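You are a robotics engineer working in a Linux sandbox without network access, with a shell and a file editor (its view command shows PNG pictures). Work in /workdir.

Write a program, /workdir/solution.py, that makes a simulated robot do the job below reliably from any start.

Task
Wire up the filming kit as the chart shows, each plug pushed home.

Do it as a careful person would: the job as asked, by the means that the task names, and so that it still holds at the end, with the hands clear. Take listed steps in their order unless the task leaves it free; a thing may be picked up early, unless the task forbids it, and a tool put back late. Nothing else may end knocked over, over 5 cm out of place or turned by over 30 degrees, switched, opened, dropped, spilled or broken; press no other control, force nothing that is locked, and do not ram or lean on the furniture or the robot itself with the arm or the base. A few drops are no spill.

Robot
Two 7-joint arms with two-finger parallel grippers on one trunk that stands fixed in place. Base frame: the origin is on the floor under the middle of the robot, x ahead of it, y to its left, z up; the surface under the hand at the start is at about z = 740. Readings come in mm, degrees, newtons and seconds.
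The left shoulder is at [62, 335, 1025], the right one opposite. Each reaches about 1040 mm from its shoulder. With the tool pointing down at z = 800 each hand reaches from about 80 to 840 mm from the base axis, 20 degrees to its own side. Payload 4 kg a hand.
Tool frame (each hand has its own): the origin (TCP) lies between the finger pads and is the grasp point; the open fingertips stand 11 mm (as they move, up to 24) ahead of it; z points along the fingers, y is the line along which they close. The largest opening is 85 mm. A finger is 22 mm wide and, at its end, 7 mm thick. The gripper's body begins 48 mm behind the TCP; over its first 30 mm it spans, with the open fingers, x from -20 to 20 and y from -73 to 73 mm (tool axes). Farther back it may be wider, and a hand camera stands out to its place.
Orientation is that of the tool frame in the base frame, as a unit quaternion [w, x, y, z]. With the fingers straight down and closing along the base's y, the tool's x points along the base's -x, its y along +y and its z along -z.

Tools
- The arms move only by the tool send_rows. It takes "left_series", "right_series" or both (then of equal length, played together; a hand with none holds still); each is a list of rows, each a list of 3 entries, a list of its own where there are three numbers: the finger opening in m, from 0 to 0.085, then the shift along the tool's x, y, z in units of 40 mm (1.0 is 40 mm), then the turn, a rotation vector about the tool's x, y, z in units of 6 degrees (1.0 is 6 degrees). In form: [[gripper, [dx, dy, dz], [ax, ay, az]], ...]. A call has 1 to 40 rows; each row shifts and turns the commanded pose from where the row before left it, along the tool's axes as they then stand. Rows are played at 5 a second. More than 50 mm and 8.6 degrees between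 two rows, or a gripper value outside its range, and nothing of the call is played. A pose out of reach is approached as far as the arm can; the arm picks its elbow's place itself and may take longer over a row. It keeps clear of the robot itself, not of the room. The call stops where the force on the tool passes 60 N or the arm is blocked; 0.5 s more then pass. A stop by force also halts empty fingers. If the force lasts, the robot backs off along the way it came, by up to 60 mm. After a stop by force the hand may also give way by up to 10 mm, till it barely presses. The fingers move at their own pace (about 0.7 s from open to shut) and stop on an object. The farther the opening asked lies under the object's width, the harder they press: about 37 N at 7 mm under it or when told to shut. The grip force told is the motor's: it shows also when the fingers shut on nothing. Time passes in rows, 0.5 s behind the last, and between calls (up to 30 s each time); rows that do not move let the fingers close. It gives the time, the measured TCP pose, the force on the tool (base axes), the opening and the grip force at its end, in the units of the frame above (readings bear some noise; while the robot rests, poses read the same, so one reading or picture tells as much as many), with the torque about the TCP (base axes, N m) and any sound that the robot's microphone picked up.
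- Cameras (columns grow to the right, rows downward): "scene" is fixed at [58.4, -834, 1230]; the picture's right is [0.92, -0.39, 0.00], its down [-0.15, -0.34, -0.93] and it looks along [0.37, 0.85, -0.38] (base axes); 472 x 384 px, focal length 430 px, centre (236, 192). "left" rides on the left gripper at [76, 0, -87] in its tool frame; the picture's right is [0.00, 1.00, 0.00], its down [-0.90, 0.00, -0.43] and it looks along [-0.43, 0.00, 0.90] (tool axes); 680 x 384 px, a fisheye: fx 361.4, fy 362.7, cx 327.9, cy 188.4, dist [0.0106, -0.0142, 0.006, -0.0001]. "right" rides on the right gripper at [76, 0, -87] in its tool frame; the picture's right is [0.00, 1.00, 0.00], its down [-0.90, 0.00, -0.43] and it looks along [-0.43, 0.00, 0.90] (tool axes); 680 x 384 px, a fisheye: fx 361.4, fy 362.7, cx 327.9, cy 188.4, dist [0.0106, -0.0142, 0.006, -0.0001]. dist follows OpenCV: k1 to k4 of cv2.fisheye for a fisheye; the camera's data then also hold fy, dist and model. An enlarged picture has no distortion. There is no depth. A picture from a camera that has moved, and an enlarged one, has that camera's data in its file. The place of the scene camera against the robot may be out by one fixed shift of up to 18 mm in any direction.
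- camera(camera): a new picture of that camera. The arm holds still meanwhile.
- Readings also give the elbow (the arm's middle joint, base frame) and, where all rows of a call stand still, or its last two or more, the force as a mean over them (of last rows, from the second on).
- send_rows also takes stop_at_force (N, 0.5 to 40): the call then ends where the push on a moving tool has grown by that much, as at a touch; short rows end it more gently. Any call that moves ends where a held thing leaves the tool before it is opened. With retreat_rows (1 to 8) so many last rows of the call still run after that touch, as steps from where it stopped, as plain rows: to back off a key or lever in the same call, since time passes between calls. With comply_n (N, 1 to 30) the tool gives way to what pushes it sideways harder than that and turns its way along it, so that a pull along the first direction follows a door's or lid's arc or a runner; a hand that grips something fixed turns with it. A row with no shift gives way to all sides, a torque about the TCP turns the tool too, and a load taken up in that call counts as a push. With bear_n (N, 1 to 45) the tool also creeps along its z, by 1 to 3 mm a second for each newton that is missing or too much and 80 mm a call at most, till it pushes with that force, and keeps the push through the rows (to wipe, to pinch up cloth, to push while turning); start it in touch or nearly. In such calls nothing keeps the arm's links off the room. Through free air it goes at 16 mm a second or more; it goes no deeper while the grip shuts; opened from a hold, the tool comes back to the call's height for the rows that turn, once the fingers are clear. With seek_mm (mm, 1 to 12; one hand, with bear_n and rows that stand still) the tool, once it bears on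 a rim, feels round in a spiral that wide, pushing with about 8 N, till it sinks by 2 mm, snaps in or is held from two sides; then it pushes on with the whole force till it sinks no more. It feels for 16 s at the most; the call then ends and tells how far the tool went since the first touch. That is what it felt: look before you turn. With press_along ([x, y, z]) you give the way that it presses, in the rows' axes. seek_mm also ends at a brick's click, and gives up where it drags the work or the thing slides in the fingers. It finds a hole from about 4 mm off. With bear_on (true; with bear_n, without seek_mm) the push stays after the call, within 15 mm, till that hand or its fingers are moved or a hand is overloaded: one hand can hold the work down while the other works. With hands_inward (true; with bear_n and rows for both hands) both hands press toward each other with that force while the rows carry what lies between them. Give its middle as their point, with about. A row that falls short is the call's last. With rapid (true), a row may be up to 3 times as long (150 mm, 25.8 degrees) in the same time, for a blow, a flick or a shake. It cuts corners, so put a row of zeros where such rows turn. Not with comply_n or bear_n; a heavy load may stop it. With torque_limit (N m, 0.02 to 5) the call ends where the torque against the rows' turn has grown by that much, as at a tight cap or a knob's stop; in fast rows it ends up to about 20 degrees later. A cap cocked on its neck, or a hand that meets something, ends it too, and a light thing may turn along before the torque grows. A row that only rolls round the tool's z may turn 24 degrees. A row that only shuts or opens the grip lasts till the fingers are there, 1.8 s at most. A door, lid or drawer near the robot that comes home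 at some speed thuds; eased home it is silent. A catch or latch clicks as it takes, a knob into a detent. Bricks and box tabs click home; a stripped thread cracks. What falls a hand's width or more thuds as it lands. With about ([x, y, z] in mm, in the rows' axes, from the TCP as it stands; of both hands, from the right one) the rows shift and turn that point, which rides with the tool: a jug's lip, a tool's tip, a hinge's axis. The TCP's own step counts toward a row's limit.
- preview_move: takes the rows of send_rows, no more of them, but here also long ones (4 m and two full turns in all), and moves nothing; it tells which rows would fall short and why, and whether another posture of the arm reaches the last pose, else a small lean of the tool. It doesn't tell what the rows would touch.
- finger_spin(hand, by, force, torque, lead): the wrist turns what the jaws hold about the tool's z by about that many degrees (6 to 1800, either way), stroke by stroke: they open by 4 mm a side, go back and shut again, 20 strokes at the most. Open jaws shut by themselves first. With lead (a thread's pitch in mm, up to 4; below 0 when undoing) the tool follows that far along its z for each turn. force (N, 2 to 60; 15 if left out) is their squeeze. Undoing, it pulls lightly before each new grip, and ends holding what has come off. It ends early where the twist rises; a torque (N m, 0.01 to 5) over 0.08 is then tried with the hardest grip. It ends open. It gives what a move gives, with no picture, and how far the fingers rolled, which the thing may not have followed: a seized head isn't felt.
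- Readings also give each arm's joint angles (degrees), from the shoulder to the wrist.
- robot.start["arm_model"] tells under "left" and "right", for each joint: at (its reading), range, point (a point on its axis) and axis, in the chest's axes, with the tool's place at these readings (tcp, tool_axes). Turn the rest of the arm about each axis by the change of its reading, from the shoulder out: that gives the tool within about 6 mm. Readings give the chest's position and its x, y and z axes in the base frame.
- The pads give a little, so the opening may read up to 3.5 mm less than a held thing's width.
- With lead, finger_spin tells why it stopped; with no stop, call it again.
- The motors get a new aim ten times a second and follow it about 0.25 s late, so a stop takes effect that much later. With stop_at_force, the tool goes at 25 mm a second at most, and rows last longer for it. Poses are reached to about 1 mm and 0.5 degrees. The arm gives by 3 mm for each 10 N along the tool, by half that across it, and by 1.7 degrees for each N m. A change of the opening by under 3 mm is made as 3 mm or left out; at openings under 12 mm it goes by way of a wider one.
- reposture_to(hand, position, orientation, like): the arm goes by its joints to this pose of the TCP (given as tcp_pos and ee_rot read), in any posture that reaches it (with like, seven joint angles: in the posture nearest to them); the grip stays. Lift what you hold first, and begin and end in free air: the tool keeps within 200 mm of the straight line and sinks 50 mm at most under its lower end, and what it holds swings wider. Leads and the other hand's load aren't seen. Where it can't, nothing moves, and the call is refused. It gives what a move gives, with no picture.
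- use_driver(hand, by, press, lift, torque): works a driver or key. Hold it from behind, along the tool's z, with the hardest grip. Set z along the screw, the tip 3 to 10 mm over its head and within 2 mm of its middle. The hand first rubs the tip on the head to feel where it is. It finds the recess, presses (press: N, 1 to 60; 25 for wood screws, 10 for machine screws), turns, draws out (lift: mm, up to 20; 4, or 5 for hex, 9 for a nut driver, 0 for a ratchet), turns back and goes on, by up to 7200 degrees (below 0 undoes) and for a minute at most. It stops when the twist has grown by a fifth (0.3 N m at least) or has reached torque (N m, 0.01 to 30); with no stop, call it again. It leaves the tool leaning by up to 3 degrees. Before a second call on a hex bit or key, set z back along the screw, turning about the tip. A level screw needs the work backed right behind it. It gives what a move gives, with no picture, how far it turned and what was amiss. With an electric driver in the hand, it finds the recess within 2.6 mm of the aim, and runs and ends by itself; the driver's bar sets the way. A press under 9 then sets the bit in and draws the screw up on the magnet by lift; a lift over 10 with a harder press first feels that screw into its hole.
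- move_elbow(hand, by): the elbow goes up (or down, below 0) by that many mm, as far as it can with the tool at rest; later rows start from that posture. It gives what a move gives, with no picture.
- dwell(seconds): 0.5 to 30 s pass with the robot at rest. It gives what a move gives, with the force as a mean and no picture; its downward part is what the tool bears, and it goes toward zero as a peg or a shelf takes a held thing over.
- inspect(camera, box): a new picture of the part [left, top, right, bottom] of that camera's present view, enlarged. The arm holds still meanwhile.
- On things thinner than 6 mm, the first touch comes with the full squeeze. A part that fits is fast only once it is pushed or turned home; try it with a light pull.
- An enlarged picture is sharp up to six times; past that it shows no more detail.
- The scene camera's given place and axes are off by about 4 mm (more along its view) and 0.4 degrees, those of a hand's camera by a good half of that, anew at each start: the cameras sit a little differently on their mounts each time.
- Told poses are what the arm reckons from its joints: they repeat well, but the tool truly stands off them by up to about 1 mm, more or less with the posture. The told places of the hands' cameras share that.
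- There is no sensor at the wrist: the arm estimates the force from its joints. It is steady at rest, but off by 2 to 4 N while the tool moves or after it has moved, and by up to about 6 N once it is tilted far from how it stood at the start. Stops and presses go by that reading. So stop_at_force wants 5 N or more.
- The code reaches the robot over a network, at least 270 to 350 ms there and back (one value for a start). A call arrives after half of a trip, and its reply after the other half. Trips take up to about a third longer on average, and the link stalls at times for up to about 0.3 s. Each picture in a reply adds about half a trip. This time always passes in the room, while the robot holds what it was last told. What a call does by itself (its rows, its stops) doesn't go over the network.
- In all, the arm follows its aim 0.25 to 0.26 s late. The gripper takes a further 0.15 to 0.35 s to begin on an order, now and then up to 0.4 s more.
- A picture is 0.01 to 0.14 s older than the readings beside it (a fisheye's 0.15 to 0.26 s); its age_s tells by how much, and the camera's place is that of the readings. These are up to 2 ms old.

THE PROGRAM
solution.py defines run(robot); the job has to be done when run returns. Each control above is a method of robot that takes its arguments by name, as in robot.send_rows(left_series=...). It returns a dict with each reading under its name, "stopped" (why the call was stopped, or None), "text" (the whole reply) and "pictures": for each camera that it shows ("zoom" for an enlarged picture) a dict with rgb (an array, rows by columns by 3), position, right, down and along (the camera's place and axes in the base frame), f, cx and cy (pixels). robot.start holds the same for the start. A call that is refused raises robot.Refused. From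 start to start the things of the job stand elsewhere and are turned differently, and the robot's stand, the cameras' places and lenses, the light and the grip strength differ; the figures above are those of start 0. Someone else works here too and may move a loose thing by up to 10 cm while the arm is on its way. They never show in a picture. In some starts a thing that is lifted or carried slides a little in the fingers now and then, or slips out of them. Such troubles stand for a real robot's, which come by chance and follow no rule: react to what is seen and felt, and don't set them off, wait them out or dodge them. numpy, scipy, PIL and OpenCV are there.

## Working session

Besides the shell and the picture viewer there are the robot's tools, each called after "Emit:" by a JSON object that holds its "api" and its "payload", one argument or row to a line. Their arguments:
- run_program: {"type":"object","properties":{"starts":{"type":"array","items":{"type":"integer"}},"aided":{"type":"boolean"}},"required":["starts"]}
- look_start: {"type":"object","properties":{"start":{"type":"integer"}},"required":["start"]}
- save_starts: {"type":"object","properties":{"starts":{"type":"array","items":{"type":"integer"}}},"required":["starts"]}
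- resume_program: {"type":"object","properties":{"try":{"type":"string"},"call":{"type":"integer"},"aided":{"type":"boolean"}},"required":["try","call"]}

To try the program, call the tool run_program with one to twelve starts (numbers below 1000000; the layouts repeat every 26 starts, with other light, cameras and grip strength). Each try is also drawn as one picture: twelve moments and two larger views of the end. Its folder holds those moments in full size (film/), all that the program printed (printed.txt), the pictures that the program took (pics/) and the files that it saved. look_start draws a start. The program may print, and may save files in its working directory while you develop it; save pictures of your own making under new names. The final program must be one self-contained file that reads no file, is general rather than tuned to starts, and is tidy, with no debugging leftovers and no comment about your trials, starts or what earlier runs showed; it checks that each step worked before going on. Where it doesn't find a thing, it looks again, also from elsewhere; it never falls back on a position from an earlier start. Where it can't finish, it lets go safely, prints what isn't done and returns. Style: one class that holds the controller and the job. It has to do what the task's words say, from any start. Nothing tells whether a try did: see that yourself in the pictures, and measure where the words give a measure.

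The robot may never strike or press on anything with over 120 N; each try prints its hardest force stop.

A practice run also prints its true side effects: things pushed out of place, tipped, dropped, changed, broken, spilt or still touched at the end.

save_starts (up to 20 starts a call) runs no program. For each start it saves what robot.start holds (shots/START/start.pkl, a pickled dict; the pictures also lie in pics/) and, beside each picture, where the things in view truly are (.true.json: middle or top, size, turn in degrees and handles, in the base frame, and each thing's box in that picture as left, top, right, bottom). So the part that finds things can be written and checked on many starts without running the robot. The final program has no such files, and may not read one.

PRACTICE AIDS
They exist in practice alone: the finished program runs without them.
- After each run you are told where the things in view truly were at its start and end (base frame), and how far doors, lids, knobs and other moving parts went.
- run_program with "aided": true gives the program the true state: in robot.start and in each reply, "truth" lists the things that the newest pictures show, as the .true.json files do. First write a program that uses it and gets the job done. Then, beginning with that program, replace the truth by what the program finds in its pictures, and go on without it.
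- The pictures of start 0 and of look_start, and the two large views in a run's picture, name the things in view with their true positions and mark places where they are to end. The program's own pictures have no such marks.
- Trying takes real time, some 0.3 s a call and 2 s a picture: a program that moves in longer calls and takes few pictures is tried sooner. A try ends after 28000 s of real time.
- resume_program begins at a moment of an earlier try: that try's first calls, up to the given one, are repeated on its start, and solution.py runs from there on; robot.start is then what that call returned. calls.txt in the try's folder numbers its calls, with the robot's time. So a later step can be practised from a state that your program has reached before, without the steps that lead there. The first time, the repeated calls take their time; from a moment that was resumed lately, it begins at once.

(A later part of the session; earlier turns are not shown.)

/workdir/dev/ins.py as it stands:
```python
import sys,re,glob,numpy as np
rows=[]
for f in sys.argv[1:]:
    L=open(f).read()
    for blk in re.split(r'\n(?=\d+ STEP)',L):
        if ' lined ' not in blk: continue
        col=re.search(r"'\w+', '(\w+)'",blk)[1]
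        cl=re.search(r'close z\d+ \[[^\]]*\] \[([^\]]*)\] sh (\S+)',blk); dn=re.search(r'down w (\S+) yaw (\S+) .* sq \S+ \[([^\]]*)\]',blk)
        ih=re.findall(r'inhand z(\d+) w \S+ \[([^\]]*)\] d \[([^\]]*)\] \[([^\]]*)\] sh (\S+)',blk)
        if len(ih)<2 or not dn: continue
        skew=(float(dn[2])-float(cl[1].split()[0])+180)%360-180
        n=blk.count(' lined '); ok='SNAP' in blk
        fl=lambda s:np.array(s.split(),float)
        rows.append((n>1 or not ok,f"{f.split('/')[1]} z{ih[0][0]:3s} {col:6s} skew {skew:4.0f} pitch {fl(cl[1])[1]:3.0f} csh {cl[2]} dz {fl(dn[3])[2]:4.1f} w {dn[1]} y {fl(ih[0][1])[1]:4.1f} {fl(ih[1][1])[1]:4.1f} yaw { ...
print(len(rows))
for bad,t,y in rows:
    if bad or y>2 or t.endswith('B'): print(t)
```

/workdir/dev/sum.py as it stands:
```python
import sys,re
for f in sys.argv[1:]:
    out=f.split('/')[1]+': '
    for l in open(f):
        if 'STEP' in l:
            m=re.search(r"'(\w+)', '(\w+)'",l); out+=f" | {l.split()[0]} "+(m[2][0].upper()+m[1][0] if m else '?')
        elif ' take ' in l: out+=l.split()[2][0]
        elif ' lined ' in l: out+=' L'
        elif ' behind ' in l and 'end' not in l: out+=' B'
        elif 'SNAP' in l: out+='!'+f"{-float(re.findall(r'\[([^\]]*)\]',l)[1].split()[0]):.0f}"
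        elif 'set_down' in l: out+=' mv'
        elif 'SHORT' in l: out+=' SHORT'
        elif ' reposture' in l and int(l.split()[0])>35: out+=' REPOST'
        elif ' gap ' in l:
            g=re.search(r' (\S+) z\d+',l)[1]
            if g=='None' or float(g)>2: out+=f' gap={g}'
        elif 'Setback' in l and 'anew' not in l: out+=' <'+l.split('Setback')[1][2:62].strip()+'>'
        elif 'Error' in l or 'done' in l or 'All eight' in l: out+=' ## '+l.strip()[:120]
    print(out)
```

Emit:
{"api": "run_program", "payload": {
  "starts": [40,42,44,45,46,48,49,50,51,52,55,65]
}}

```text
start 40: the program ran to its end; ended at 1044 s after 424 calls; force stops 0; side effects: none; picture: runs/032_start40/film.png
truly, at the start (base frame, mm): red lead middle [250.0, -219.0, 743.0]; red plug middle [264.0, -81.0, 746.0], turned -18.0 degrees; red plug middle [321.0, -100.0, 746.0], turned -18.0 degrees; white lead middle [302.0, 191.0, 743.0]; white plug middle [271.0, 58.0, 744.0], turned 180.0 degrees; white plug middle [331.0, 57.0, 744.0], turned 180.0 degrees; blue lead middle [435.0, 319.0, 743.0]; blue plug middle [406.0, 188.0, 746.0], turned 173.0 degrees; blue plug middle [465.0, 181.0, 746.0], turned 173.0 degrees; yellow lead middle [361.0, -160.0, 743.0]; yellow plug middle [357.0, -20.0, 746.0], turned -11.0 degrees; yellow plug middle [416.0, -31.0, 746.0], turned -11.0 degrees; wiring chart middle [736.0, 16.0, 873.0], turned -100.0 degrees
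truly, at the end (base frame, mm): red lead middle [367.0, 331.0, 764.0]; red plug middle [485.0, 265.0, 790.0], turned -91.0 degrees; red plug middle [485.0, 395.0, 790.0], turned -90.0 degrees; white lead middle [354.0, 151.0, 766.0]; white plug middle [483.0, 90.0, 791.0], turned -90.0 degrees; white plug middle [483.0, 205.0, 790.0], turned -90.0 degrees; blue lead middle [364.0, -32.0, 764.0]; blue plug middle [484.0, 20.0, 790.0], turned -89.0 degrees; blue plug middle [484.0, -90.0, 790.0], turned -90.0 degrees; yellow lead middle [357.0, -223.0, 764.0]; yellow plug middle [487.0, -140.0, 790.0], turned -90.0 degrees; yellow plug middle [487.0, -300.0, 790.0], turned -90.0 degrees
1044 All eight plugs are home.

start 42: the program ran to its end; ended at 1256 s after 554 calls; force stops 0; side effects: none; picture: runs/032_start42/film.png
truly, at the start (base frame, mm): red lead middle [384.0, -115.0, 743.0]; red plug middle [362.0, 21.0, 746.0], turned -3.0 degrees; red plug middle [422.0, 18.0, 746.0], turned -3.0 degrees; white lead middle [352.0, 227.0, 743.0]; white plug middle [251.0, 133.0, 744.0], turned 146.0 degrees; white plug middle [301.0, 99.0, 744.0], turned 146.0 degrees; blue lead middle [468.0, 241.0, 744.0]; blue plug middle [429.0, 125.0, 746.0], turned 153.0 degrees; blue plug middle [482.0, 97.0, 746.0], turned 153.0 degrees; yellow lead middle [403.0, -258.0, 744.0]; yellow plug middle [406.0, -118.0, 746.0], turned -14.0 degrees; yellow plug middle [465.0, -131.0, 746.0], turned -13.0 degrees; wiring chart middle [749.0, -20.0, 873.0], turned -106.0 degrees
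truly, at the end (base frame, mm): red lead middle [366.0, 280.0, 764.0]; red plug middle [485.0, 215.0, 790.0], turned -91.0 degrees; red plug middle [485.0, 345.0, 790.0], turned -89.0 degrees; white lead middle [354.0, 94.0, 766.0]; white plug middle [483.0, 40.0, 790.0], turned -90.0 degrees; white plug middle [483.0, 155.0, 791.0], turned -90.0 degrees; blue lead middle [370.0, -73.0, 763.0]; blue plug middle [484.0, -30.0, 790.0], turned -90.0 degrees; blue plug middle [484.0, -140.0, 789.0], turned -90.0 degrees; yellow lead middle [359.0, -265.0, 775.0]; yellow plug middle [487.0, -350.0, 790.0], turned -90.0 degrees; yellow plug middle [487.0, -190.0, 790.0], turned 90.0 degrees
1256 All eight plugs are home.

start 44: the program ran to its end; ended at 1757 s after 658 calls; force stops 0; side effects: none; picture: runs/032_start44/film.png
truly, at the start (base frame, mm): red lead middle [334.0, -373.0, 744.0]; red plug middle [325.0, -235.0, 746.0], turned -8.0 degrees; red plug middle [384.0, -244.0, 746.0], turned -10.0 degrees; white lead middle [328.0, 94.0, 743.0]; white plug middle [279.0, -13.0, 744.0], turned 144.0 degrees; white plug middle [328.0, -48.0, 744.0], turned 144.0 degrees; blue lead middle [430.0, 230.0, 743.0]; blue plug middle [363.0, 116.0, 746.0], turned 153.0 degrees; blue plug middle [417.0, 89.0, 746.0], turned 153.0 degrees; yellow lead middle [387.0, -245.0, 743.0]; yellow plug middle [406.0, -106.0, 746.0], turned -20.0 degrees; yellow plug middle [463.0, -126.0, 746.0], turned -20.0 degrees; wiring chart middle [709.0, -27.0, 873.0], turned -93.0 degrees
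truly, at the end (base frame, mm): red lead middle [356.0, 223.0, 769.0]; red plug middle [484.0, 295.0, 789.0], turned 91.0 degrees; red plug middle [485.0, 165.0, 789.0], turned -90.0 degrees; white lead middle [375.0, 57.0, 776.0]; white plug middle [483.0, -10.0, 790.0], turned -91.0 degrees; white plug middle [483.0, 105.0, 790.0], turned 90.0 degrees; blue lead middle [375.0, -157.0, 775.0]; blue plug middle [484.0, -190.0, 790.0], turned 90.0 degrees; blue plug middle [484.0, -81.0, 790.0], turned -90.0 degrees; yellow lead middle [358.0, -313.0, 772.0]; yellow plug middle [487.0, -400.0, 790.0], turned -90.0 degrees; yellow plug middle [487.0, -240.0, 790.0], turned 90.0 degrees
1756 All eight plugs are home.

start 45: the program ran to its end; ended at 1068 s after 438 calls; force stops 0; side effects: none; picture: runs/032_start45/film.png
truly, at the start (base frame, mm): red lead middle [353.0, -281.0, 743.0]; red plug middle [362.0, -143.0, 746.0], turned -16.0 degrees; red plug middle [420.0, -160.0, 746.0], turned -16.0 degrees; white lead middle [456.0, 138.0, 743.0]; white plug middle [385.0, 21.0, 744.0], turned 161.0 degrees; white plug middle [442.0, 2.0, 744.0], turned 161.0 degrees; blue lead middle [520.0, 292.0, 743.0]; blue plug middle [471.0, 163.0, 746.0], turned 172.0 degrees; blue plug middle [530.0, 154.0, 746.0], turned 172.0 degrees; yellow lead middle [483.0, -196.0, 743.0]; yellow plug middle [486.0, -55.0, 746.0], turned -14.0 degrees; yellow plug middle [545.0, -69.0, 746.0], turned -14.0 degrees
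truly, at the end (base frame, mm): red lead middle [455.0, 279.0, 765.0]; red plug middle [585.0, 345.0, 790.0], turned -90.0 degrees; red plug middle [585.0, 215.0, 790.0], turned -90.0 degrees; white lead middle [455.0, 93.0, 775.0]; white plug middle [583.0, 155.0, 790.0], turned -90.0 degrees; white plug middle [583.0, 40.0, 790.0], turned 90.0 degrees; blue lead middle [464.0, -84.0, 764.0]; blue plug middle [584.0, -30.0, 790.0], turned -90.0 degrees; blue plug middle [584.0, -140.0, 789.0], turned -90.0 degrees; yellow lead middle [460.0, -265.0, 775.0]; yellow plug middle [587.0, -350.0, 790.0], turned -90.0 degrees; yellow plug middle [587.0, -190.0, 790.0], turned 90.0 degrees
1068 All eight plugs are home.

start 46: the program ran to its end; ended at 1297 s after 578 calls; force stops 0; side effects: none; picture: runs/032_start46/film.png
truly, at the start (base frame, mm): red lead middle [344.0, -244.0, 743.0]; red plug middle [284.0, -119.0, 746.0], turned 13.0 degrees; red plug middle [342.0, -105.0, 746.0], turned 13.0 degrees; white lead middle [341.0, 205.0, 743.0]; white plug middle [343.0, 68.0, 744.0], turned -167.0 degrees; white plug middle [401.0, 82.0, 744.0], turned -167.0 degrees; blue lead middle [408.0, 325.0, 743.0]; blue plug middle [436.0, 190.0, 746.0], turned -155.0 degrees; blue plug middle [491.0, 214.0, 746.0], turned -155.0 degrees; yellow lead middle [509.0, -116.0, 743.0]; yellow plug middle [543.0, -19.0, 746.0], turned 3.0 degrees; yellow plug middle [602.0, -16.0, 746.0], turned 3.0 degrees
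truly, at the end (base frame, mm): red lead middle [406.0, 338.0, 773.0]; red plug middle [534.0, 265.0, 790.0], turned -90.0 degrees; red plug middle [535.0, 395.0, 790.0], turned 90.0 degrees; white lead middle [405.0, 151.0, 774.0]; white plug middle [533.0, 205.0, 790.0], turned 90.0 degrees; white plug middle [533.0, 90.0, 790.0], turned -90.0 degrees; blue lead middle [413.0, -34.0, 765.0]; blue plug middle [534.0, 20.0, 790.0], turned -90.0 degrees; blue plug middle [534.0, -90.0, 790.0], turned -90.0 degrees; yellow lead middle [434.0, -176.0, 764.0]; yellow plug middle [537.0, -140.0, 790.0], turned -90.0 degrees; yellow plug middle [537.0, -300.0, 790.0], turned -90.0 degrees
1297 All eight plugs are home.

start 48: the program ran to its end; ended at 1238 s after 514 calls; force stops 0; side effects: none; picture: runs/032_start48/film.png
truly, at the start (base frame, mm): red lead middle [441.0, -336.0, 743.0]; red plug middle [394.0, -206.0, 746.0], turned 7.0 degrees; red plug middle [453.0, -198.0, 746.0], turned 7.0 degrees; white lead middle [426.0, 311.0, 743.0]; white plug middle [391.0, 179.0, 744.0], turned 178.0 degrees; white plug middle [451.0, 177.0, 744.0], turned 178.0 degrees; blue lead middle [478.0, 187.0, 744.0]; blue plug middle [420.0, 69.0, 746.0], turned 155.0 degrees; blue plug middle [474.0, 45.0, 746.0], turned 155.0 degrees; yellow lead middle [364.0, -210.0, 745.0]; yellow plug middle [378.0, -72.0, 746.0], turned -16.0 degrees; yellow plug middle [435.0, -90.0, 746.0], turned -16.0 degrees
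truly, at the end (base frame, mm): red lead middle [406.0, 275.0, 779.0]; red plug middle [535.0, 345.0, 790.0], turned 90.0 degrees; red plug middle [535.0, 215.0, 790.0], turned -90.0 degrees; white lead middle [404.0, 92.0, 774.0]; white plug middle [533.0, 155.0, 789.0], turned -90.0 degrees; white plug middle [533.0, 40.0, 790.0], turned 90.0 degrees; blue lead middle [415.0, -83.0, 765.0]; blue plug middle [534.0, -30.0, 790.0], turned -90.0 degrees; blue plug middle [534.0, -140.0, 790.0], turned -90.0 degrees; yellow lead middle [411.0, -263.0, 778.0]; yellow plug middle [537.0, -350.0, 790.0], turned -90.0 degrees; yellow plug middle [537.0, -190.0, 790.0], turned 90.0 degrees
1237 All eight plugs are home.

start 49: the program ran to its end; ended at 1097 s after 438 calls; force stops 0; side effects: none; picture: runs/032_start49/film.png
truly, at the start (base frame, mm): red lead middle [402.0, -184.0, 743.0]; red plug middle [299.0, -91.0, 746.0], turned 36.0 degrees; red plug middle [348.0, -56.0, 746.0], turned 36.0 degrees; white lead middle [309.0, 330.0, 743.0]; white plug middle [293.0, 194.0, 744.0], turned -174.0 degrees; white plug middle [352.0, 200.0, 744.0], turned -174.0 degrees; blue lead middle [392.0, 161.0, 743.0]; blue plug middle [335.0, 32.0, 746.0], turned 176.0 degrees; blue plug middle [395.0, 27.0, 746.0], turned 176.0 degrees; yellow lead middle [498.0, -212.0, 744.0]; yellow plug middle [473.0, -85.0, 746.0], turned 15.0 degrees; yellow plug middle [531.0, -70.0, 746.0], turned 15.0 degrees
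truly, at the end (base frame, mm): red lead middle [405.0, 330.0, 765.0]; red plug middle [535.0, 395.0, 790.0], turned -90.0 degrees; red plug middle [535.0, 265.0, 790.0], turned -90.0 degrees; white lead middle [404.0, 151.0, 764.0]; white plug middle [533.0, 90.0, 790.0], turned -90.0 degrees; white plug middle [533.0, 205.0, 790.0], turned -90.0 degrees; blue lead middle [424.0, -46.0, 780.0]; blue plug middle [534.0, -90.0, 789.0], turned 90.0 degrees; blue plug middle [534.0, 20.0, 790.0], turned -90.0 degrees; yellow lead middle [423.0, -223.0, 765.0]; yellow plug middle [537.0, -300.0, 790.0], turned -90.0 degrees; yellow plug middle [537.0, -140.0, 790.0], turned -89.0 degrees
1096 All eight plugs are home.

start 50: the program ran to its end; ended at 1093 s after 456 calls; force stops 0; side effects: none; picture: runs/032_start50/film.png
truly, at the start (base frame, mm): red lead middle [320.0, -211.0, 745.0]; red plug middle [289.0, -76.0, 746.0], turned 1.0 degrees; red plug middle [348.0, -76.0, 746.0], turned -2.0 degrees; white lead middle [305.0, 164.0, 743.0]; white plug middle [355.0, 37.0, 744.0], turned -146.0 degrees; white plug middle [405.0, 71.0, 744.0], turned -146.0 degrees; blue lead middle [472.0, 350.0, 743.0]; blue plug middle [435.0, 217.0, 746.0], turned 177.0 degrees; blue plug middle [495.0, 213.0, 746.0], turned 177.0 degrees; yellow lead middle [384.0, -227.0, 743.0]; yellow plug middle [409.0, -89.0, 746.0], turned -22.0 degrees; yellow plug middle [465.0, -112.0, 746.0], turned -22.0 degrees
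truly, at the end (base frame, mm): red lead middle [416.0, 330.0, 766.0]; red plug middle [535.0, 265.0, 790.0], turned -91.0 degrees; red plug middle [535.0, 395.0, 791.0], turned -91.0 degrees; white lead middle [405.0, 144.0, 775.0]; white plug middle [533.0, 205.0, 790.0], turned -90.0 degrees; white plug middle [533.0, 90.0, 790.0], turned 90.0 degrees; blue lead middle [413.0, -38.0, 764.0]; blue plug middle [534.0, 18.0, 789.0], turned -86.0 degrees; blue plug middle [534.0, -90.0, 790.0], turned -90.0 degrees; yellow lead middle [411.0, -215.0, 775.0]; yellow plug middle [537.0, -300.0, 790.0], turned -90.0 degrees; yellow plug middle [537.0, -140.0, 790.0], turned 91.0 degrees
1093 All eight plugs are home.

start 51: the program ran to its end; ended at 1133 s after 440 calls; force stops 0; side effects: none; picture: runs/032_start51/film.png
truly, at the start (base frame, mm): red lead middle [507.0, -265.0, 747.0]; red plug middle [471.0, -134.0, 746.0], turned 4.0 degrees; red plug middle [532.0, -130.0, 746.0], turned 4.0 degrees; white lead middle [484.0, 96.0, 743.0]; white plug middle [390.0, -4.0, 744.0], turned 153.0 degrees; white plug middle [443.0, -33.0, 744.0], turned 150.0 degrees; blue lead middle [510.0, 146.0, 745.0]; blue plug middle [508.0, 5.0, 746.0], turned -165.0 degrees; blue plug middle [569.0, 23.0, 746.0], turned -170.0 degrees; yellow lead middle [450.0, -333.0, 743.0]; yellow plug middle [500.0, -202.0, 746.0], turned -33.0 degrees; yellow plug middle [550.0, -235.0, 746.0], turned -33.0 degrees
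truly, at the end (base frame, mm): red lead middle [521.0, 186.0, 769.0]; red plug middle [635.0, 115.0, 790.0], turned -91.0 degrees; red plug middle [635.0, 245.0, 790.0], turned -90.0 degrees; white lead middle [504.0, -6.0, 766.0]; white plug middle [633.0, -60.0, 789.0], turned -91.0 degrees; white plug middle [633.0, 55.0, 791.0], turned -90.0 degrees; blue lead middle [505.0, -190.0, 774.0]; blue plug middle [634.0, -130.0, 790.0], turned -90.0 degrees; blue plug middle [634.0, -240.0, 790.0], turned 90.0 degrees; yellow lead middle [511.0, -357.0, 776.0]; yellow plug middle [637.0, -450.0, 790.0], turned -91.0 degrees; yellow plug middle [637.0, -290.0, 790.0], turned 90.0 degrees
1133 All eight plugs are home.

start 52: the program ran to its end; ended at 1120 s after 463 calls; force stops 0; side effects: none; picture: runs/032_start52/film.png
truly, at the start (base frame, mm): red lead middle [368.0, -380.0, 744.0]; red plug middle [259.0, -297.0, 746.0], turned 43.0 degrees; red plug middle [295.0, -263.0, 746.0], turned 37.0 degrees; white lead middle [388.0, 201.0, 744.0]; white plug middle [289.0, 108.0, 744.0], turned 150.0 degrees; white plug middle [341.0, 71.0, 745.0], turned 148.0 degrees; blue lead middle [392.0, 130.0, 744.0]; blue plug middle [383.0, -9.0, 746.0], turned -170.0 degrees; blue plug middle [443.0, 2.0, 746.0], turned -172.0 degrees; yellow lead middle [417.0, -354.0, 744.0]; yellow plug middle [402.0, -214.0, 746.0], turned -5.0 degrees; yellow plug middle [461.0, -221.0, 746.0], turned -7.0 degrees; wiring chart middle [769.0, -163.0, 873.0], turned -94.0 degrees
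truly, at the end (base frame, mm): red lead middle [367.0, 191.0, 779.0]; red plug middle [485.0, 245.0, 790.0], turned 90.0 degrees; red plug middle [485.0, 115.0, 790.0], turned -91.0 degrees; white lead middle [354.0, 1.0, 772.0]; white plug middle [483.0, 55.0, 790.0], turned 90.0 degrees; white plug middle [483.0, -60.0, 789.0], turned -90.0 degrees; blue lead middle [354.0, -188.0, 763.0]; blue plug middle [484.0, -240.0, 790.0], turned -90.0 degrees; blue plug middle [484.0, -130.0, 790.0], turned -90.0 degrees; yellow lead middle [359.0, -364.0, 774.0]; yellow plug middle [487.0, -450.0, 790.0], turned -90.0 degrees; yellow plug middle [487.0, -290.0, 790.0], turned 91.0 degrees
1120 All eight plugs are home.

start 55: the program ran to its end; ended at 1231 s after 495 calls; force stops 0; side effects: none; picture: runs/032_start55/film.png
truly, at the start (base frame, mm): red lead middle [356.0, -254.0, 744.0]; red plug middle [257.0, -157.0, 746.0], turned 35.0 degrees; red plug middle [308.0, -124.0, 746.0], turned 32.0 degrees; white lead middle [369.0, 236.0, 743.0]; white plug middle [329.0, 103.0, 744.0], turned 176.0 degrees; white plug middle [390.0, 104.0, 745.0], turned 174.0 degrees; blue lead middle [394.0, 98.0, 743.0]; blue plug middle [394.0, -41.0, 746.0], turned -167.0 degrees; blue plug middle [452.0, -28.0, 746.0], turned -167.0 degrees; yellow lead middle [344.0, -283.0, 745.0]; yellow plug middle [390.0, -150.0, 746.0], turned -31.0 degrees; yellow plug middle [440.0, -181.0, 746.0], turned -39.0 degrees
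truly, at the end (base frame, mm): red lead middle [360.0, 164.0, 777.0]; red plug middle [485.0, 115.0, 790.0], turned 90.0 degrees; red plug middle [485.0, 245.0, 790.0], turned -90.0 degrees; white lead middle [369.0, -17.0, 761.0]; white plug middle [483.0, 55.0, 790.0], turned -90.0 degrees; white plug middle [483.0, -60.0, 790.0], turned -91.0 degrees; blue lead middle [355.0, -184.0, 762.0]; blue plug middle [484.0, -240.0, 790.0], turned -90.0 degrees; blue plug middle [484.0, -130.0, 790.0], turned -90.0 degrees; yellow lead middle [362.0, -358.0, 776.0]; yellow plug middle [487.0, -290.0, 790.0], turned -90.0 degrees; yellow plug middle [487.0, -450.0, 790.0], turned 90.0 degrees
1231 All eight plugs are home.

start 65: the program ran to its end; ended at 1269 s after 534 calls; force stops 0; side effects: none; picture: runs/032_start65/film.png
truly, at the start (base frame, mm): red lead middle [313.0, -222.0, 744.0]; red plug middle [251.0, -97.0, 746.0], turned 15.0 degrees; red plug middle [311.0, -85.0, 746.0], turned 13.0 degrees; white lead middle [235.0, 171.0, 742.0]; white plug middle [272.0, 39.0, 744.0], turned -152.0 degrees; white plug middle [325.0, 67.0, 744.0], turned -152.0 degrees; blue lead middle [463.0, 210.0, 743.0]; blue plug middle [434.0, 105.0, 746.0], turned 144.0 degrees; blue plug middle [482.0, 70.0, 746.0], turned 144.0 degrees; yellow lead middle [371.0, -271.0, 744.0]; yellow plug middle [357.0, -132.0, 746.0], turned -6.0 degrees; yellow plug middle [417.0, -138.0, 746.0], turned -7.0 degrees
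truly, at the end (base frame, mm): red lead middle [366.0, 260.0, 773.0]; red plug middle [485.0, 215.0, 790.0], turned -90.0 degrees; red plug middle [485.0, 345.0, 790.0], turned -89.0 degrees; white lead middle [354.0, 102.0, 765.0]; white plug middle [483.0, 40.0, 790.0], turned -90.0 degrees; white plug middle [483.0, 155.0, 790.0], turned -90.0 degrees; blue lead middle [429.0, -153.0, 766.0]; blue plug middle [484.0, -30.0, 790.0], turned -90.0 degrees; blue plug middle [484.0, -140.0, 790.0], turned -90.0 degrees; yellow lead middle [370.0, -252.0, 778.0]; yellow plug middle [487.0, -190.0, 790.0], turned -90.0 degrees; yellow plug middle [487.0, -350.0, 790.0], turned 90.0 degrees
1268 All eight plugs are home.
```

```bash
cd /workdir && python3 dev/sum.py runs/032_*/log.txt; grep -c "NOT SHOWN" runs/032_*/log.txt | tr '\n' ' '; python3 dev/ins.py runs/032_*/log.txt
```

```text
032_start40:  | 41 Rtr L!8 | 176 Rtl L!11 | 284 Ytr L!20 | 422 Ytr L!15 | 508 Btl L!8 | 645 Btr L!16 | 755 Wtl L!13 | 887 Wtl L!8 ## 1044 All eight plugs are home.
032_start42:  | 36 Rtl <nothing stayed in the fingers.> | 87 Rtr L!13 | 224 Rtl L!9 | 324 Ytr L!12 | 455 Ytr L!13 | 540 Btl L!10 | 680 Btr L L L L L L <the plug did not find the opening of CAMERA VIDEO.> | 868 Btr L!14 | 949 Wtl L!16 | 1088 Wtr L!13 ## 1256 All eight plugs are home.
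032_start44:  | 42 Rtr L!10 | 179 Rtl L!15 | 294 Ytr L!15 | 432 Ytr L!10 | 521 Btl L!21 | 662 Btr mv | 748 Btr mv SHORT <the carry ended early (None).> SHORT REPOST | 847 Bl L!22 gap=2.9 B | 1048 Btl <nothing stayed in the fingers.> | 1098 Bl L!18 | 1234 Btr L!8 | 1341 Wtr L!12 | 1492 Wtr mv | 1543 Wtr L L!7 ## 1756 All eight plugs are home.
032_start45:  | 40 Rtl L!10 | 190 Rtl L!10 | 271 Ytr L!13 | 407 Ytr L!17 | 494 Btl L!11 | 626 Btl L!19 | 734 Wtl L!8 | 868 Wtl mv | 922 Wtl L!9 ## 1068 All eight plugs are home.
032_start46:  | 35 Rtl L!18 | 204 Rtl L L L L L L <the plug did not find the opening of LIGHT POWER.> | 370 Rtl L!10 | 443 Yd | 496 Ytr L!18 | 631 Ytr L!12 | 716 Btl L!16 | 849 Btr L!19 | 959 Wtl L!14 | 1096 Wtr mv | 1154 Wtl L!10 ## 1297 All eight plugs are home.
032_start48:  | 38 Rtr L!19 | 186 Rtl L!8 | 296 Ytr L!16 gap=2.11 | 436 Ytr L!15 | 531 Btl L!20 | 675 Btr L!9 | 780 Wtl L L L B!11 gap=6.02 B | 1067 Wtl L!15 ## 1237 All eight plugs are home.
032_start49:  | 37 Rtl L!10 | 196 Rtl L!12 | 276 Ytr <nothing stayed in the fingers.> | 324 Ytr L!11 | 457 Ytr L!10 | 545 Btl L!13 | 687 Btl L!18 | 798 Wtl L!19 | 941 Wtl L!10 ## 1096 All eight plugs are home.
032_start50:  | 40 Rtr L!14 | 172 Rtl L!16 | 280 Ytr L!14 | 412 Ytr L!14 | 499 Btl L!8 gap=2.17 | 628 Btl L!16 | 732 Wtl L!10 gap=3.01 B | 926 Wtl L!15 ## 1093 All eight plugs are home.
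032_start51:  | 42 Rtr L!9 | 173 Rtl L!15 | 280 Ytr L!14 | 420 Ytr L!10 | 512 Btr L!13 | 670 Btr SHORT <the carry ended early (stopped in row 3 (right hand): the he> | 723 Btr L!11 | 818 Wtl L!25 | 962 Wtl L!13 ## 1133 All eight plugs are home.
032_start52:  | 34 Rtr L!15 | 171 Rtl L!7 | 275 Ytr L!13 | 421 Ytr L!18 | 513 Btr L!18 | 653 Btr L!15 | 740 Wtl mv | 808 Wtl L!23 | 947 Wtr L!12 ## 1120 All eight plugs are home.
032_start55:  | 40 Rtl L!15 | 177 Rtl L!13 | 263 Ytr L!8 | 404 Ytr L!16 | 501 Btr L!20 | 642 Btr L!14 | 726 Wtr L!17 | 870 Wl L!12 | 1004 Wtr mv | 1080 Wtr L!12 ## 1231 All eight plugs are home.
032_start65:  | 41 Rtl L!7 | 182 Rtl mv | 244 Rtl L!14 | 334 Ytr L!13 | 470 Ytr L!10 | 559 Btl mv | 617 Btr L!9 | 767 Btl mv | 824 Btl mv | 905 Btr L!10 | 991 Wtl L!13 | 1125 Wtl L!8 ## 1268 All eight plugs are home.
runs/032_start40/log.txt:0 runs/032_start42/log.txt:0 runs/032_start44/log.txt:0 runs/032_start45/log.txt:0 runs/032_start46/log.txt:0 runs/032_start48/log.txt:0 runs/032_start49/log.txt:0 runs/032_start50/log.txt:0 runs/032_start51/log.txt:0 runs/032_start52/log.txt:0 runs/032_start55/log.txt:0 runs/032_start65/log.txt:0 98
032_start42 z52  blue   skew    0 pitch   0 csh 0.84 dz  0.7 w 22.1 y -1.5 -1.8 yaw -0.5 -0.6 pit -0.4 -2.0 sh 0.92 0.99 n 6 MISS 
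032_start44 z93  white  skew    0 pitch   7 csh 1.00 dz -0.3 w 14.0 y -1.7 -2.3 yaw  0.2  0.0 pit -1.1 -0.1 sh 0.89 0.87 n 2 ok 
032_start46 z8   red    skew   15 pitch   0 csh 0.90 dz  0.1 w 11.9 y -1.3 -2.3 yaw -2.2  1.4 pit -3.2 -1.6 sh 0.87 0.96 n 1 ok 
032_start46 z16  red    skew   -0 pitch   0 csh 0.91 dz -0.3 w 11.9 y -2.1 -2.2 yaw -0.5  0.5 pit -1.5 -7.4 sh 0.86 0.89 n 6 MISS 
032_start48 z56  white  skew    0 pitch   0 csh 0.84 dz  0.1 w 14.0 y -0.7 -2.7 yaw -0.1  0.2 pit -0.5 12.8 sh 0.73 0.77 n 3 ok B
032_start50 z56  white  skew    0 pitch   0 csh 0.76 dz -0.3 w 14.0 y -1.8 -2.7 yaw -0.0  0.1 pit  0.9 -0.9 sh 0.94 0.93 n 1 ok B
032_start55 z31  yellow skew   30 pitch   0 csh 1.00 dz  1.2 w 11.5 y -5.0 -4.4 yaw -5.2  0.9 pit -3.7  0.7 sh 0.75 0.76 n 1 ok 
032_start65 z8   red    skew   15 pitch   0 csh 0.92 dz  0.8 w 12.0 y -1.1 -0.5 yaw -5.4  1.2 pit -2.3  0.4 sh 0.84 0.88 n 1 ok 
032_start65 z28  yellow skew   30 pitch   0 csh 1.00 dz  1.1 w 11.5 y  1.3  0.9 yaw -5.5  1.2 pit -0.8  0.2 sh 0.75 0.80 n 1 ok 
```

View /workdir/runs/032_start50/film.png

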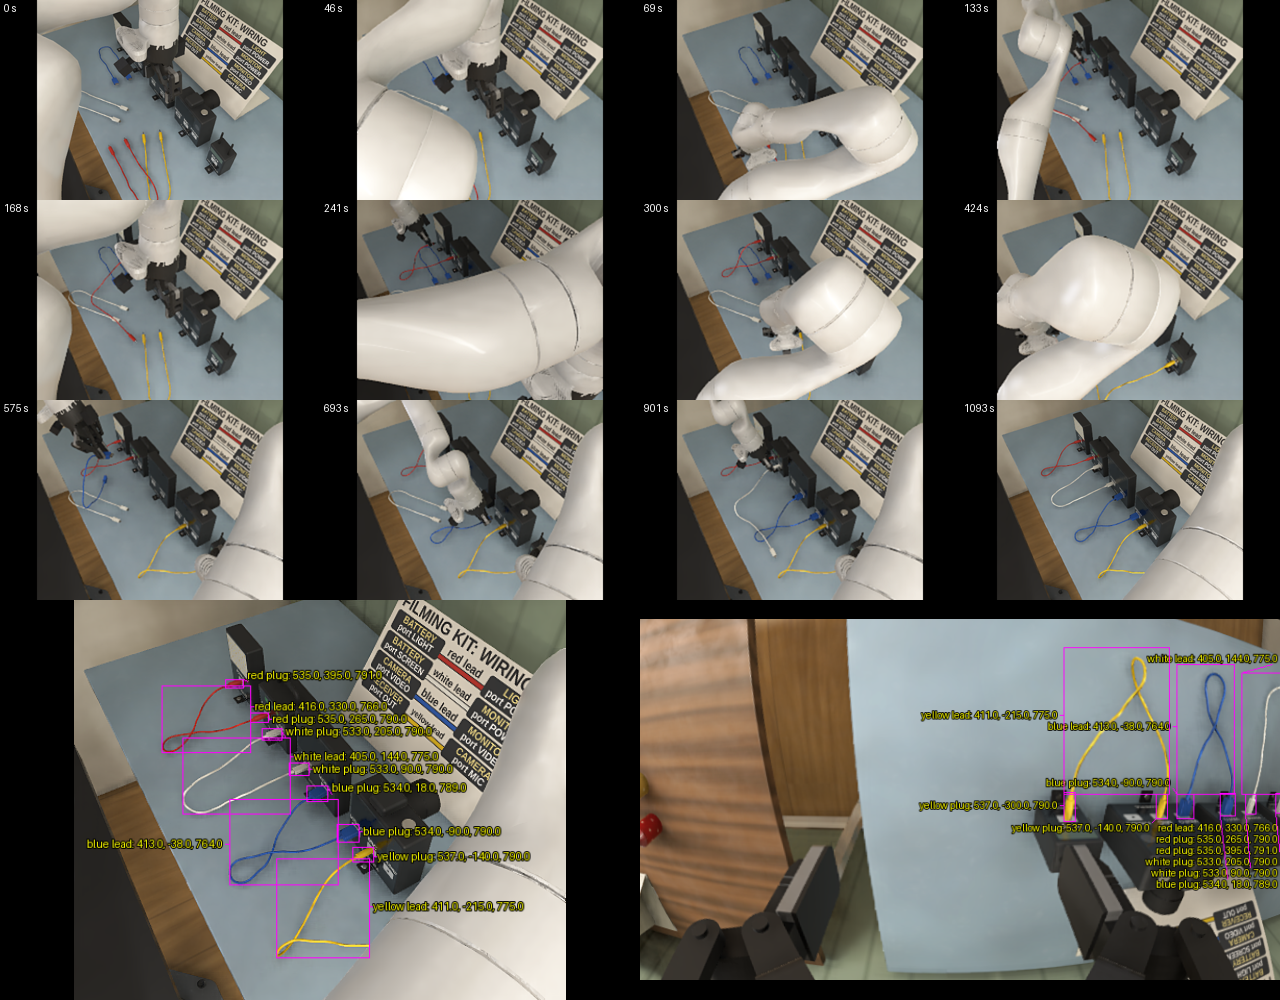

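```bash
cd /workdir && cat build.sh && wc -l src/*.py && cat src/a_head.py
```

```text
#!/bin/bash
cd /workdir
python3 - "$@" <<'P'
import sys
s=''.join(open(f'src/{n}.py').read() for n in('a_head','b_vis','c_ctl','d_job')).replace('PLUG_IN\n',open('src/e_plug.py').read())
if len(sys.argv)==1: s=''.join(l for l in s.splitlines(True) if '# DEV' not in l)
for f in sys.argv[1:]: s+=open(f).read()
compile(s,'solution.py','exec'); open('solution.py','w').write(s); print(len(s.split('\n')),'lines')
P
  202 src/a_head.py
  283 src/b_vis.py
  316 src/c_ctl.py
  473 src/d_job.py
  135 src/e_plug.py
 1409 total
"""Wire up the filming kit: both plugs of each lead go into the ports that the chart names.

Lengths are in mm and angles in degrees. A pose is a pair (position, rotation matrix) in the base frame.
A plug's own frame has its origin in the middle of its body, x toward its tip and z up.
"""
from functools import lru_cache
from itertools import product
from types import SimpleNamespace

import cv2
import numpy as np
from scipy.ndimage import map_coordinates
from scipy.optimize import least_squares
from scipy.spatial.transform import Rotation

# The kit: its ports from left to right, and the chart.
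PORTS = ("LIGHT POWER", "BATTERY LIGHT", "BATTERY SCREEN", "MONITOR POWER", "MONITOR VIDEO",
         "CAMERA VIDEO", "CAMERA MIC", "CAMERA PHONES", "RECEIVER OUT")
CHART = {"red": ("LIGHT POWER", "BATTERY LIGHT"),
         "yellow": ("CAMERA MIC", "RECEIVER OUT"),
         "blue": ("MONITOR VIDEO", "CAMERA VIDEO"),
         "white": ("BATTERY SCREEN", "MONITOR POWER")}
PLUGS = {"yellow": SimpleNamespace(tip=14.0, wide=12.0, thick=12.0, round=True),
         "red": SimpleNamespace(tip=10.0, wide=12.0, thick=12.0, round=True),
         "blue": SimpleNamespace(tip=9.0, wide=21.0, thick=12.0, round=False),
         "white": SimpleNamespace(tip=6.5, wide=14.0, thick=9.0, round=False)}
HALF_BODY = 15.0                    # half the length of a plug's body
RELIEF = 7.5                        # the thickness of the strain relief behind it
CORD = 4.5                          # and of the cable
PLATE = np.array([28.0, 18.0])      # the light plate round each port
TABLE_Z = 740.0
PORT_Z = TABLE_Z + 50.0
CABLE = 470.0                       # the least that a lead reaches from its port
LEAD = 540.0                        # from a held plug to the far tip of its lead
TRAIL = 45.0                        # how far behind the fingers a lead hangs down
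KIT_TOP = TABLE_Z + 210.0

# The robot.
SIDE = {"left": 1, "right": -1}
SHOULDER = np.array([60.0, 335.0, 1025.0])
UPPER_ARM, FOREARM, WRIST_TO_TCP = 420.8, 314.3, 309.5
SWIVEL = 40.0                       # how far the elbow is held out to the side
JOINT_STIFFNESS = np.array([800.0] * 4 + [410.0] * 3)   # N m for a radian
FINGER_HEEL = np.array([11.0, 0.0, 24.5])   # lowest corner of the shut fingers, in the tool frame
FINGER_TOE = np.array([-11.0, 0.0, 24.5])   # and their foremost
TILT = 20.0                         # forward lean of the fingers, which keeps the hand off the devices
AHEAD, LEFT, UP = np.eye(3)

# The way of working.
CLEAR_Z = TABLE_Z + 140.0           # height of the TCP at which an empty hand crosses the leads
CARRY_Z = TABLE_Z + 97.0            # and the least at which it carries a plug
HANG_Z = TABLE_Z + LEAD + 40.0      # and that at which a lead hangs free from it
HOVER = 70.0                        # the hand looks at what it is to take from this far above its grasp
SKEWS = (0, -15, 15, -30, 30, -45, 45)      # angles at which fingers may come down over a plug
AIMS = ((0, 0), (0, 0), (0, 2), (0, -2), (2, 0), (-2, 0))   # where a plug feels for the opening, aside and up
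GRIP_FORCES = (21, 24, 27)          # the hardest pushes on a plug held by its body
SHOULDER_FORCES = (14, 22, 30, 38, 45)      # and with the fingers behind its body
ROCKS = ((0, 0, 0), (0, 0, 3), (0, 0, -3), (0, 2, 0), (0, -2, 0))   # how it is rocked meanwhile, to straighten it
MOST_OVER = 230.0                   # a raised hand goes no farther over to the other side
SNAG_FORCE = 14.0
MOST_SWING = 215.0                  # a held plug is turned no farther, lest its cable wind round the fingers
HEELS = {0.0: 11.0, TILT: 6.0, 38.0: 1.0}   # for each lean of the fingers, how far their heel is behind what they take
BENDS = (0, -25, 25, -50, 50, -85, 85)      # how a plug that is set down may be turned from the way its cable trails
TIP_OVER = 50.0                     # the roll at which a flat plug that stands on its edge is let go
TRACE_STEP = 5.0
MOST_STEPS = 45

Setback = RuntimeError              # a step did not work: the hand lets go, and the job looks at the table again


# ---------------------------------------------------------------- geometry

def wrap(angle):
    return (angle + 180.0) % 360.0 - 180.0


def turn(axis, angle):
    return Rotation.from_rotvec(np.radians(angle) * np.asarray(axis)).as_matrix()


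def turn_between(first, second):
    """The rotation vector from one orientation to another, in the axes of the first."""
    return np.degrees(Rotation.from_matrix(first.T @ second).as_rotvec())


def tool_axes(yaw, tilt):
    """Fingers down and leaning toward the heading `yaw`, with the camera behind them."""
    return turn(UP, yaw) @ turn(LEFT, 180.0 - tilt)


def heading(axes):
    """The heading of a tool or a plug, told by its y axis."""
    return np.degrees(np.arctan2(-axes[0, 1], axes[1, 1]))


def pitch_of(axes):
    """How far a plug points downward."""
    return -np.degrees(np.arcsin(axes[2, 0]))


def resting(colour, place, yaw, pitch):
    """The pose of a plug on the table at a place: flat, unless its pitch shows that one end is propped up."""
    pitch *= abs(pitch) > 4
    level = TABLE_Z + PLUGS[colour].thick / 2 + HALF_BODY * abs(np.sin(np.radians(pitch)))
    return np.r_[place[:2], level], turn(UP, yaw) @ turn(LEFT, pitch)


def compose(outer, inner):
    return outer[0] + outer[1] @ inner[0], outer[1] @ inner[1]


def invert(pose):
    return -pose[1].T @ pose[0], pose[1].T


def shifted(pose, shift):
    return pose[0] + shift, pose[1]


def between(first, second, swing, step=35.0):
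    """Poses from first to second, a row apart, the heading changing by `swing` on the way."""
    lean = turn_between(first[1], turn(UP, -swing) @ second[1])
    shift = second[0] - first[0]
    count = int(max(1, np.linalg.norm(shift) / step + 1, (abs(swing) + np.linalg.norm(lean)) / 8.0 + 1))
    return [(first[0] + shift * part, turn(UP, swing * part) @ first[1] @ turn(lean, part))
            for part in np.arange(1, count + 1) / count]


def aloft(hand, place):
    """The tool's pose that lets a lead hang down from a place: it leans away from the shoulder, as the wrist needs."""
    x, y, z = place - SHOULDER * [1, SIDE[hand], 1]
    yaw, tilt = np.degrees(np.arctan2(y, x)), TILT + 0.075 * max(0, z + 45) + 0.1 * max(0, np.hypot(x, y) - 550)
    return place + turn(UP, yaw)[:, 0] * TRAIL, tool_axes(yaw, tilt)


def high_way(hand, *places):
    """Poses aloft, a row apart, on straight lines through the places."""
    return [aloft(hand, place) for start, goal in zip(places, places[1:])
            for place in np.linspace(start, goal, int(np.linalg.norm(goal - start) / 28) + 2)[1:]]


def dragged(end, start, shift, length):
    """Where the end of a cable of that length comes to lie when its start is drawn straight across the table."""
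    for part in np.linspace(0, 1, 12):
        cable = (end - start - part * shift) * [1, 1, 0]
        end = end - cable * max(0.0, 1 - length / (np.linalg.norm(cable) + 1e-6))
    return end


def reach_over(hand, place):
    """The cost of a hand's reaching over to the other side."""
    return 0.04 * max(0, -SIDE[hand] * place[1])


def elbow_place(hand, wrist, leeway=0.0):
    """The elbow, held out to the side, for a place of the wrist; None if that is too near or too far."""
    shoulder = SHOULDER * [1, SIDE[hand], 1]
    span = np.linalg.norm(wrist - shoulder)
    if not 262.0 - 8 * leeway < span < 712.0 + 8 * leeway:
        return None
    along = (wrist - shoulder) / span
    above = (UP - along[2] * along) / np.sqrt(1 - along[2] ** 2)
    run = (UPPER_ARM ** 2 - FOREARM ** 2 + span ** 2) / (2 * span)
    return shoulder + run * along + np.sqrt(UPPER_ARM ** 2 - run ** 2) * turn(along, -SIDE[hand] * SWIVEL) @ above


def posture(hand, pose, leeway=0.0):
    """Joint angles at a pose, with the elbow out and the wrist bent back; None if the arm can't be so.

    With a leeway of 1 it may come nearer to its limits.
    """
    side, wrist = SIDE[hand], pose[0] - pose[1][:, 2] * WRIST_TO_TCP
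    elbow = elbow_place(hand, wrist, leeway)
    if elbow is None:
        return None
    upper, fore = (elbow - SHOULDER * [1, side, 1]) / UPPER_ARM, (wrist - elbow) / FOREARM
    hinge = np.cross(upper, fore)
    bend = np.degrees(np.arctan2(np.linalg.norm(hinge), upper @ fore))
    hinge /= np.linalg.norm(hinge)
    upper_axes, fore_axes = (np.c_[np.cross(hinge, link), hinge, link] for link in (upper, fore))
    top = Rotation.from_matrix(upper_axes).as_euler("ZYZ", degrees=True)
    end = Rotation.from_matrix(fore_axes.T @ pose[1] * [-1, -1, 1]).as_euler("ZYZ", degrees=True)
    joints = np.array([-side * top[0], top[1], side * top[2], bend,
                       wrap(side * end[0] + 180), -end[1], wrap(side * end[2] + 180)])
    free = (abs(joints[4]) < 166 + 6 * leeway and -111 - 4 * leeway < joints[5] < -10
            and abs(joints[6]) < 160 + 10 * leeway)
    return joints if free else None


@lru_cache
def hand_boxes(opening):
    """The fingers, their links, the gripper's body and the camera as boxes (low, high) in the tool frame."""
    pad = opening / 2 + 8.0
    slabs = ((11, pad, -12, 24.5), (14, pad + 23, -35, -15), (20, 35, -75, -15), (14, 60, -50, -35),
             (14, 70, -80, -50), (40, 45, -200, -70))
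    return np.array([((-x, -y, back), (x, y, front)) for x, y, back, front in slabs]
                    + [((40, -30, -125), (104, 30, -68))], float)


@lru_cache
def hand_corners(opening):
    return np.array([corner for box in hand_boxes(opening) for corner in product(*box.T)])
```

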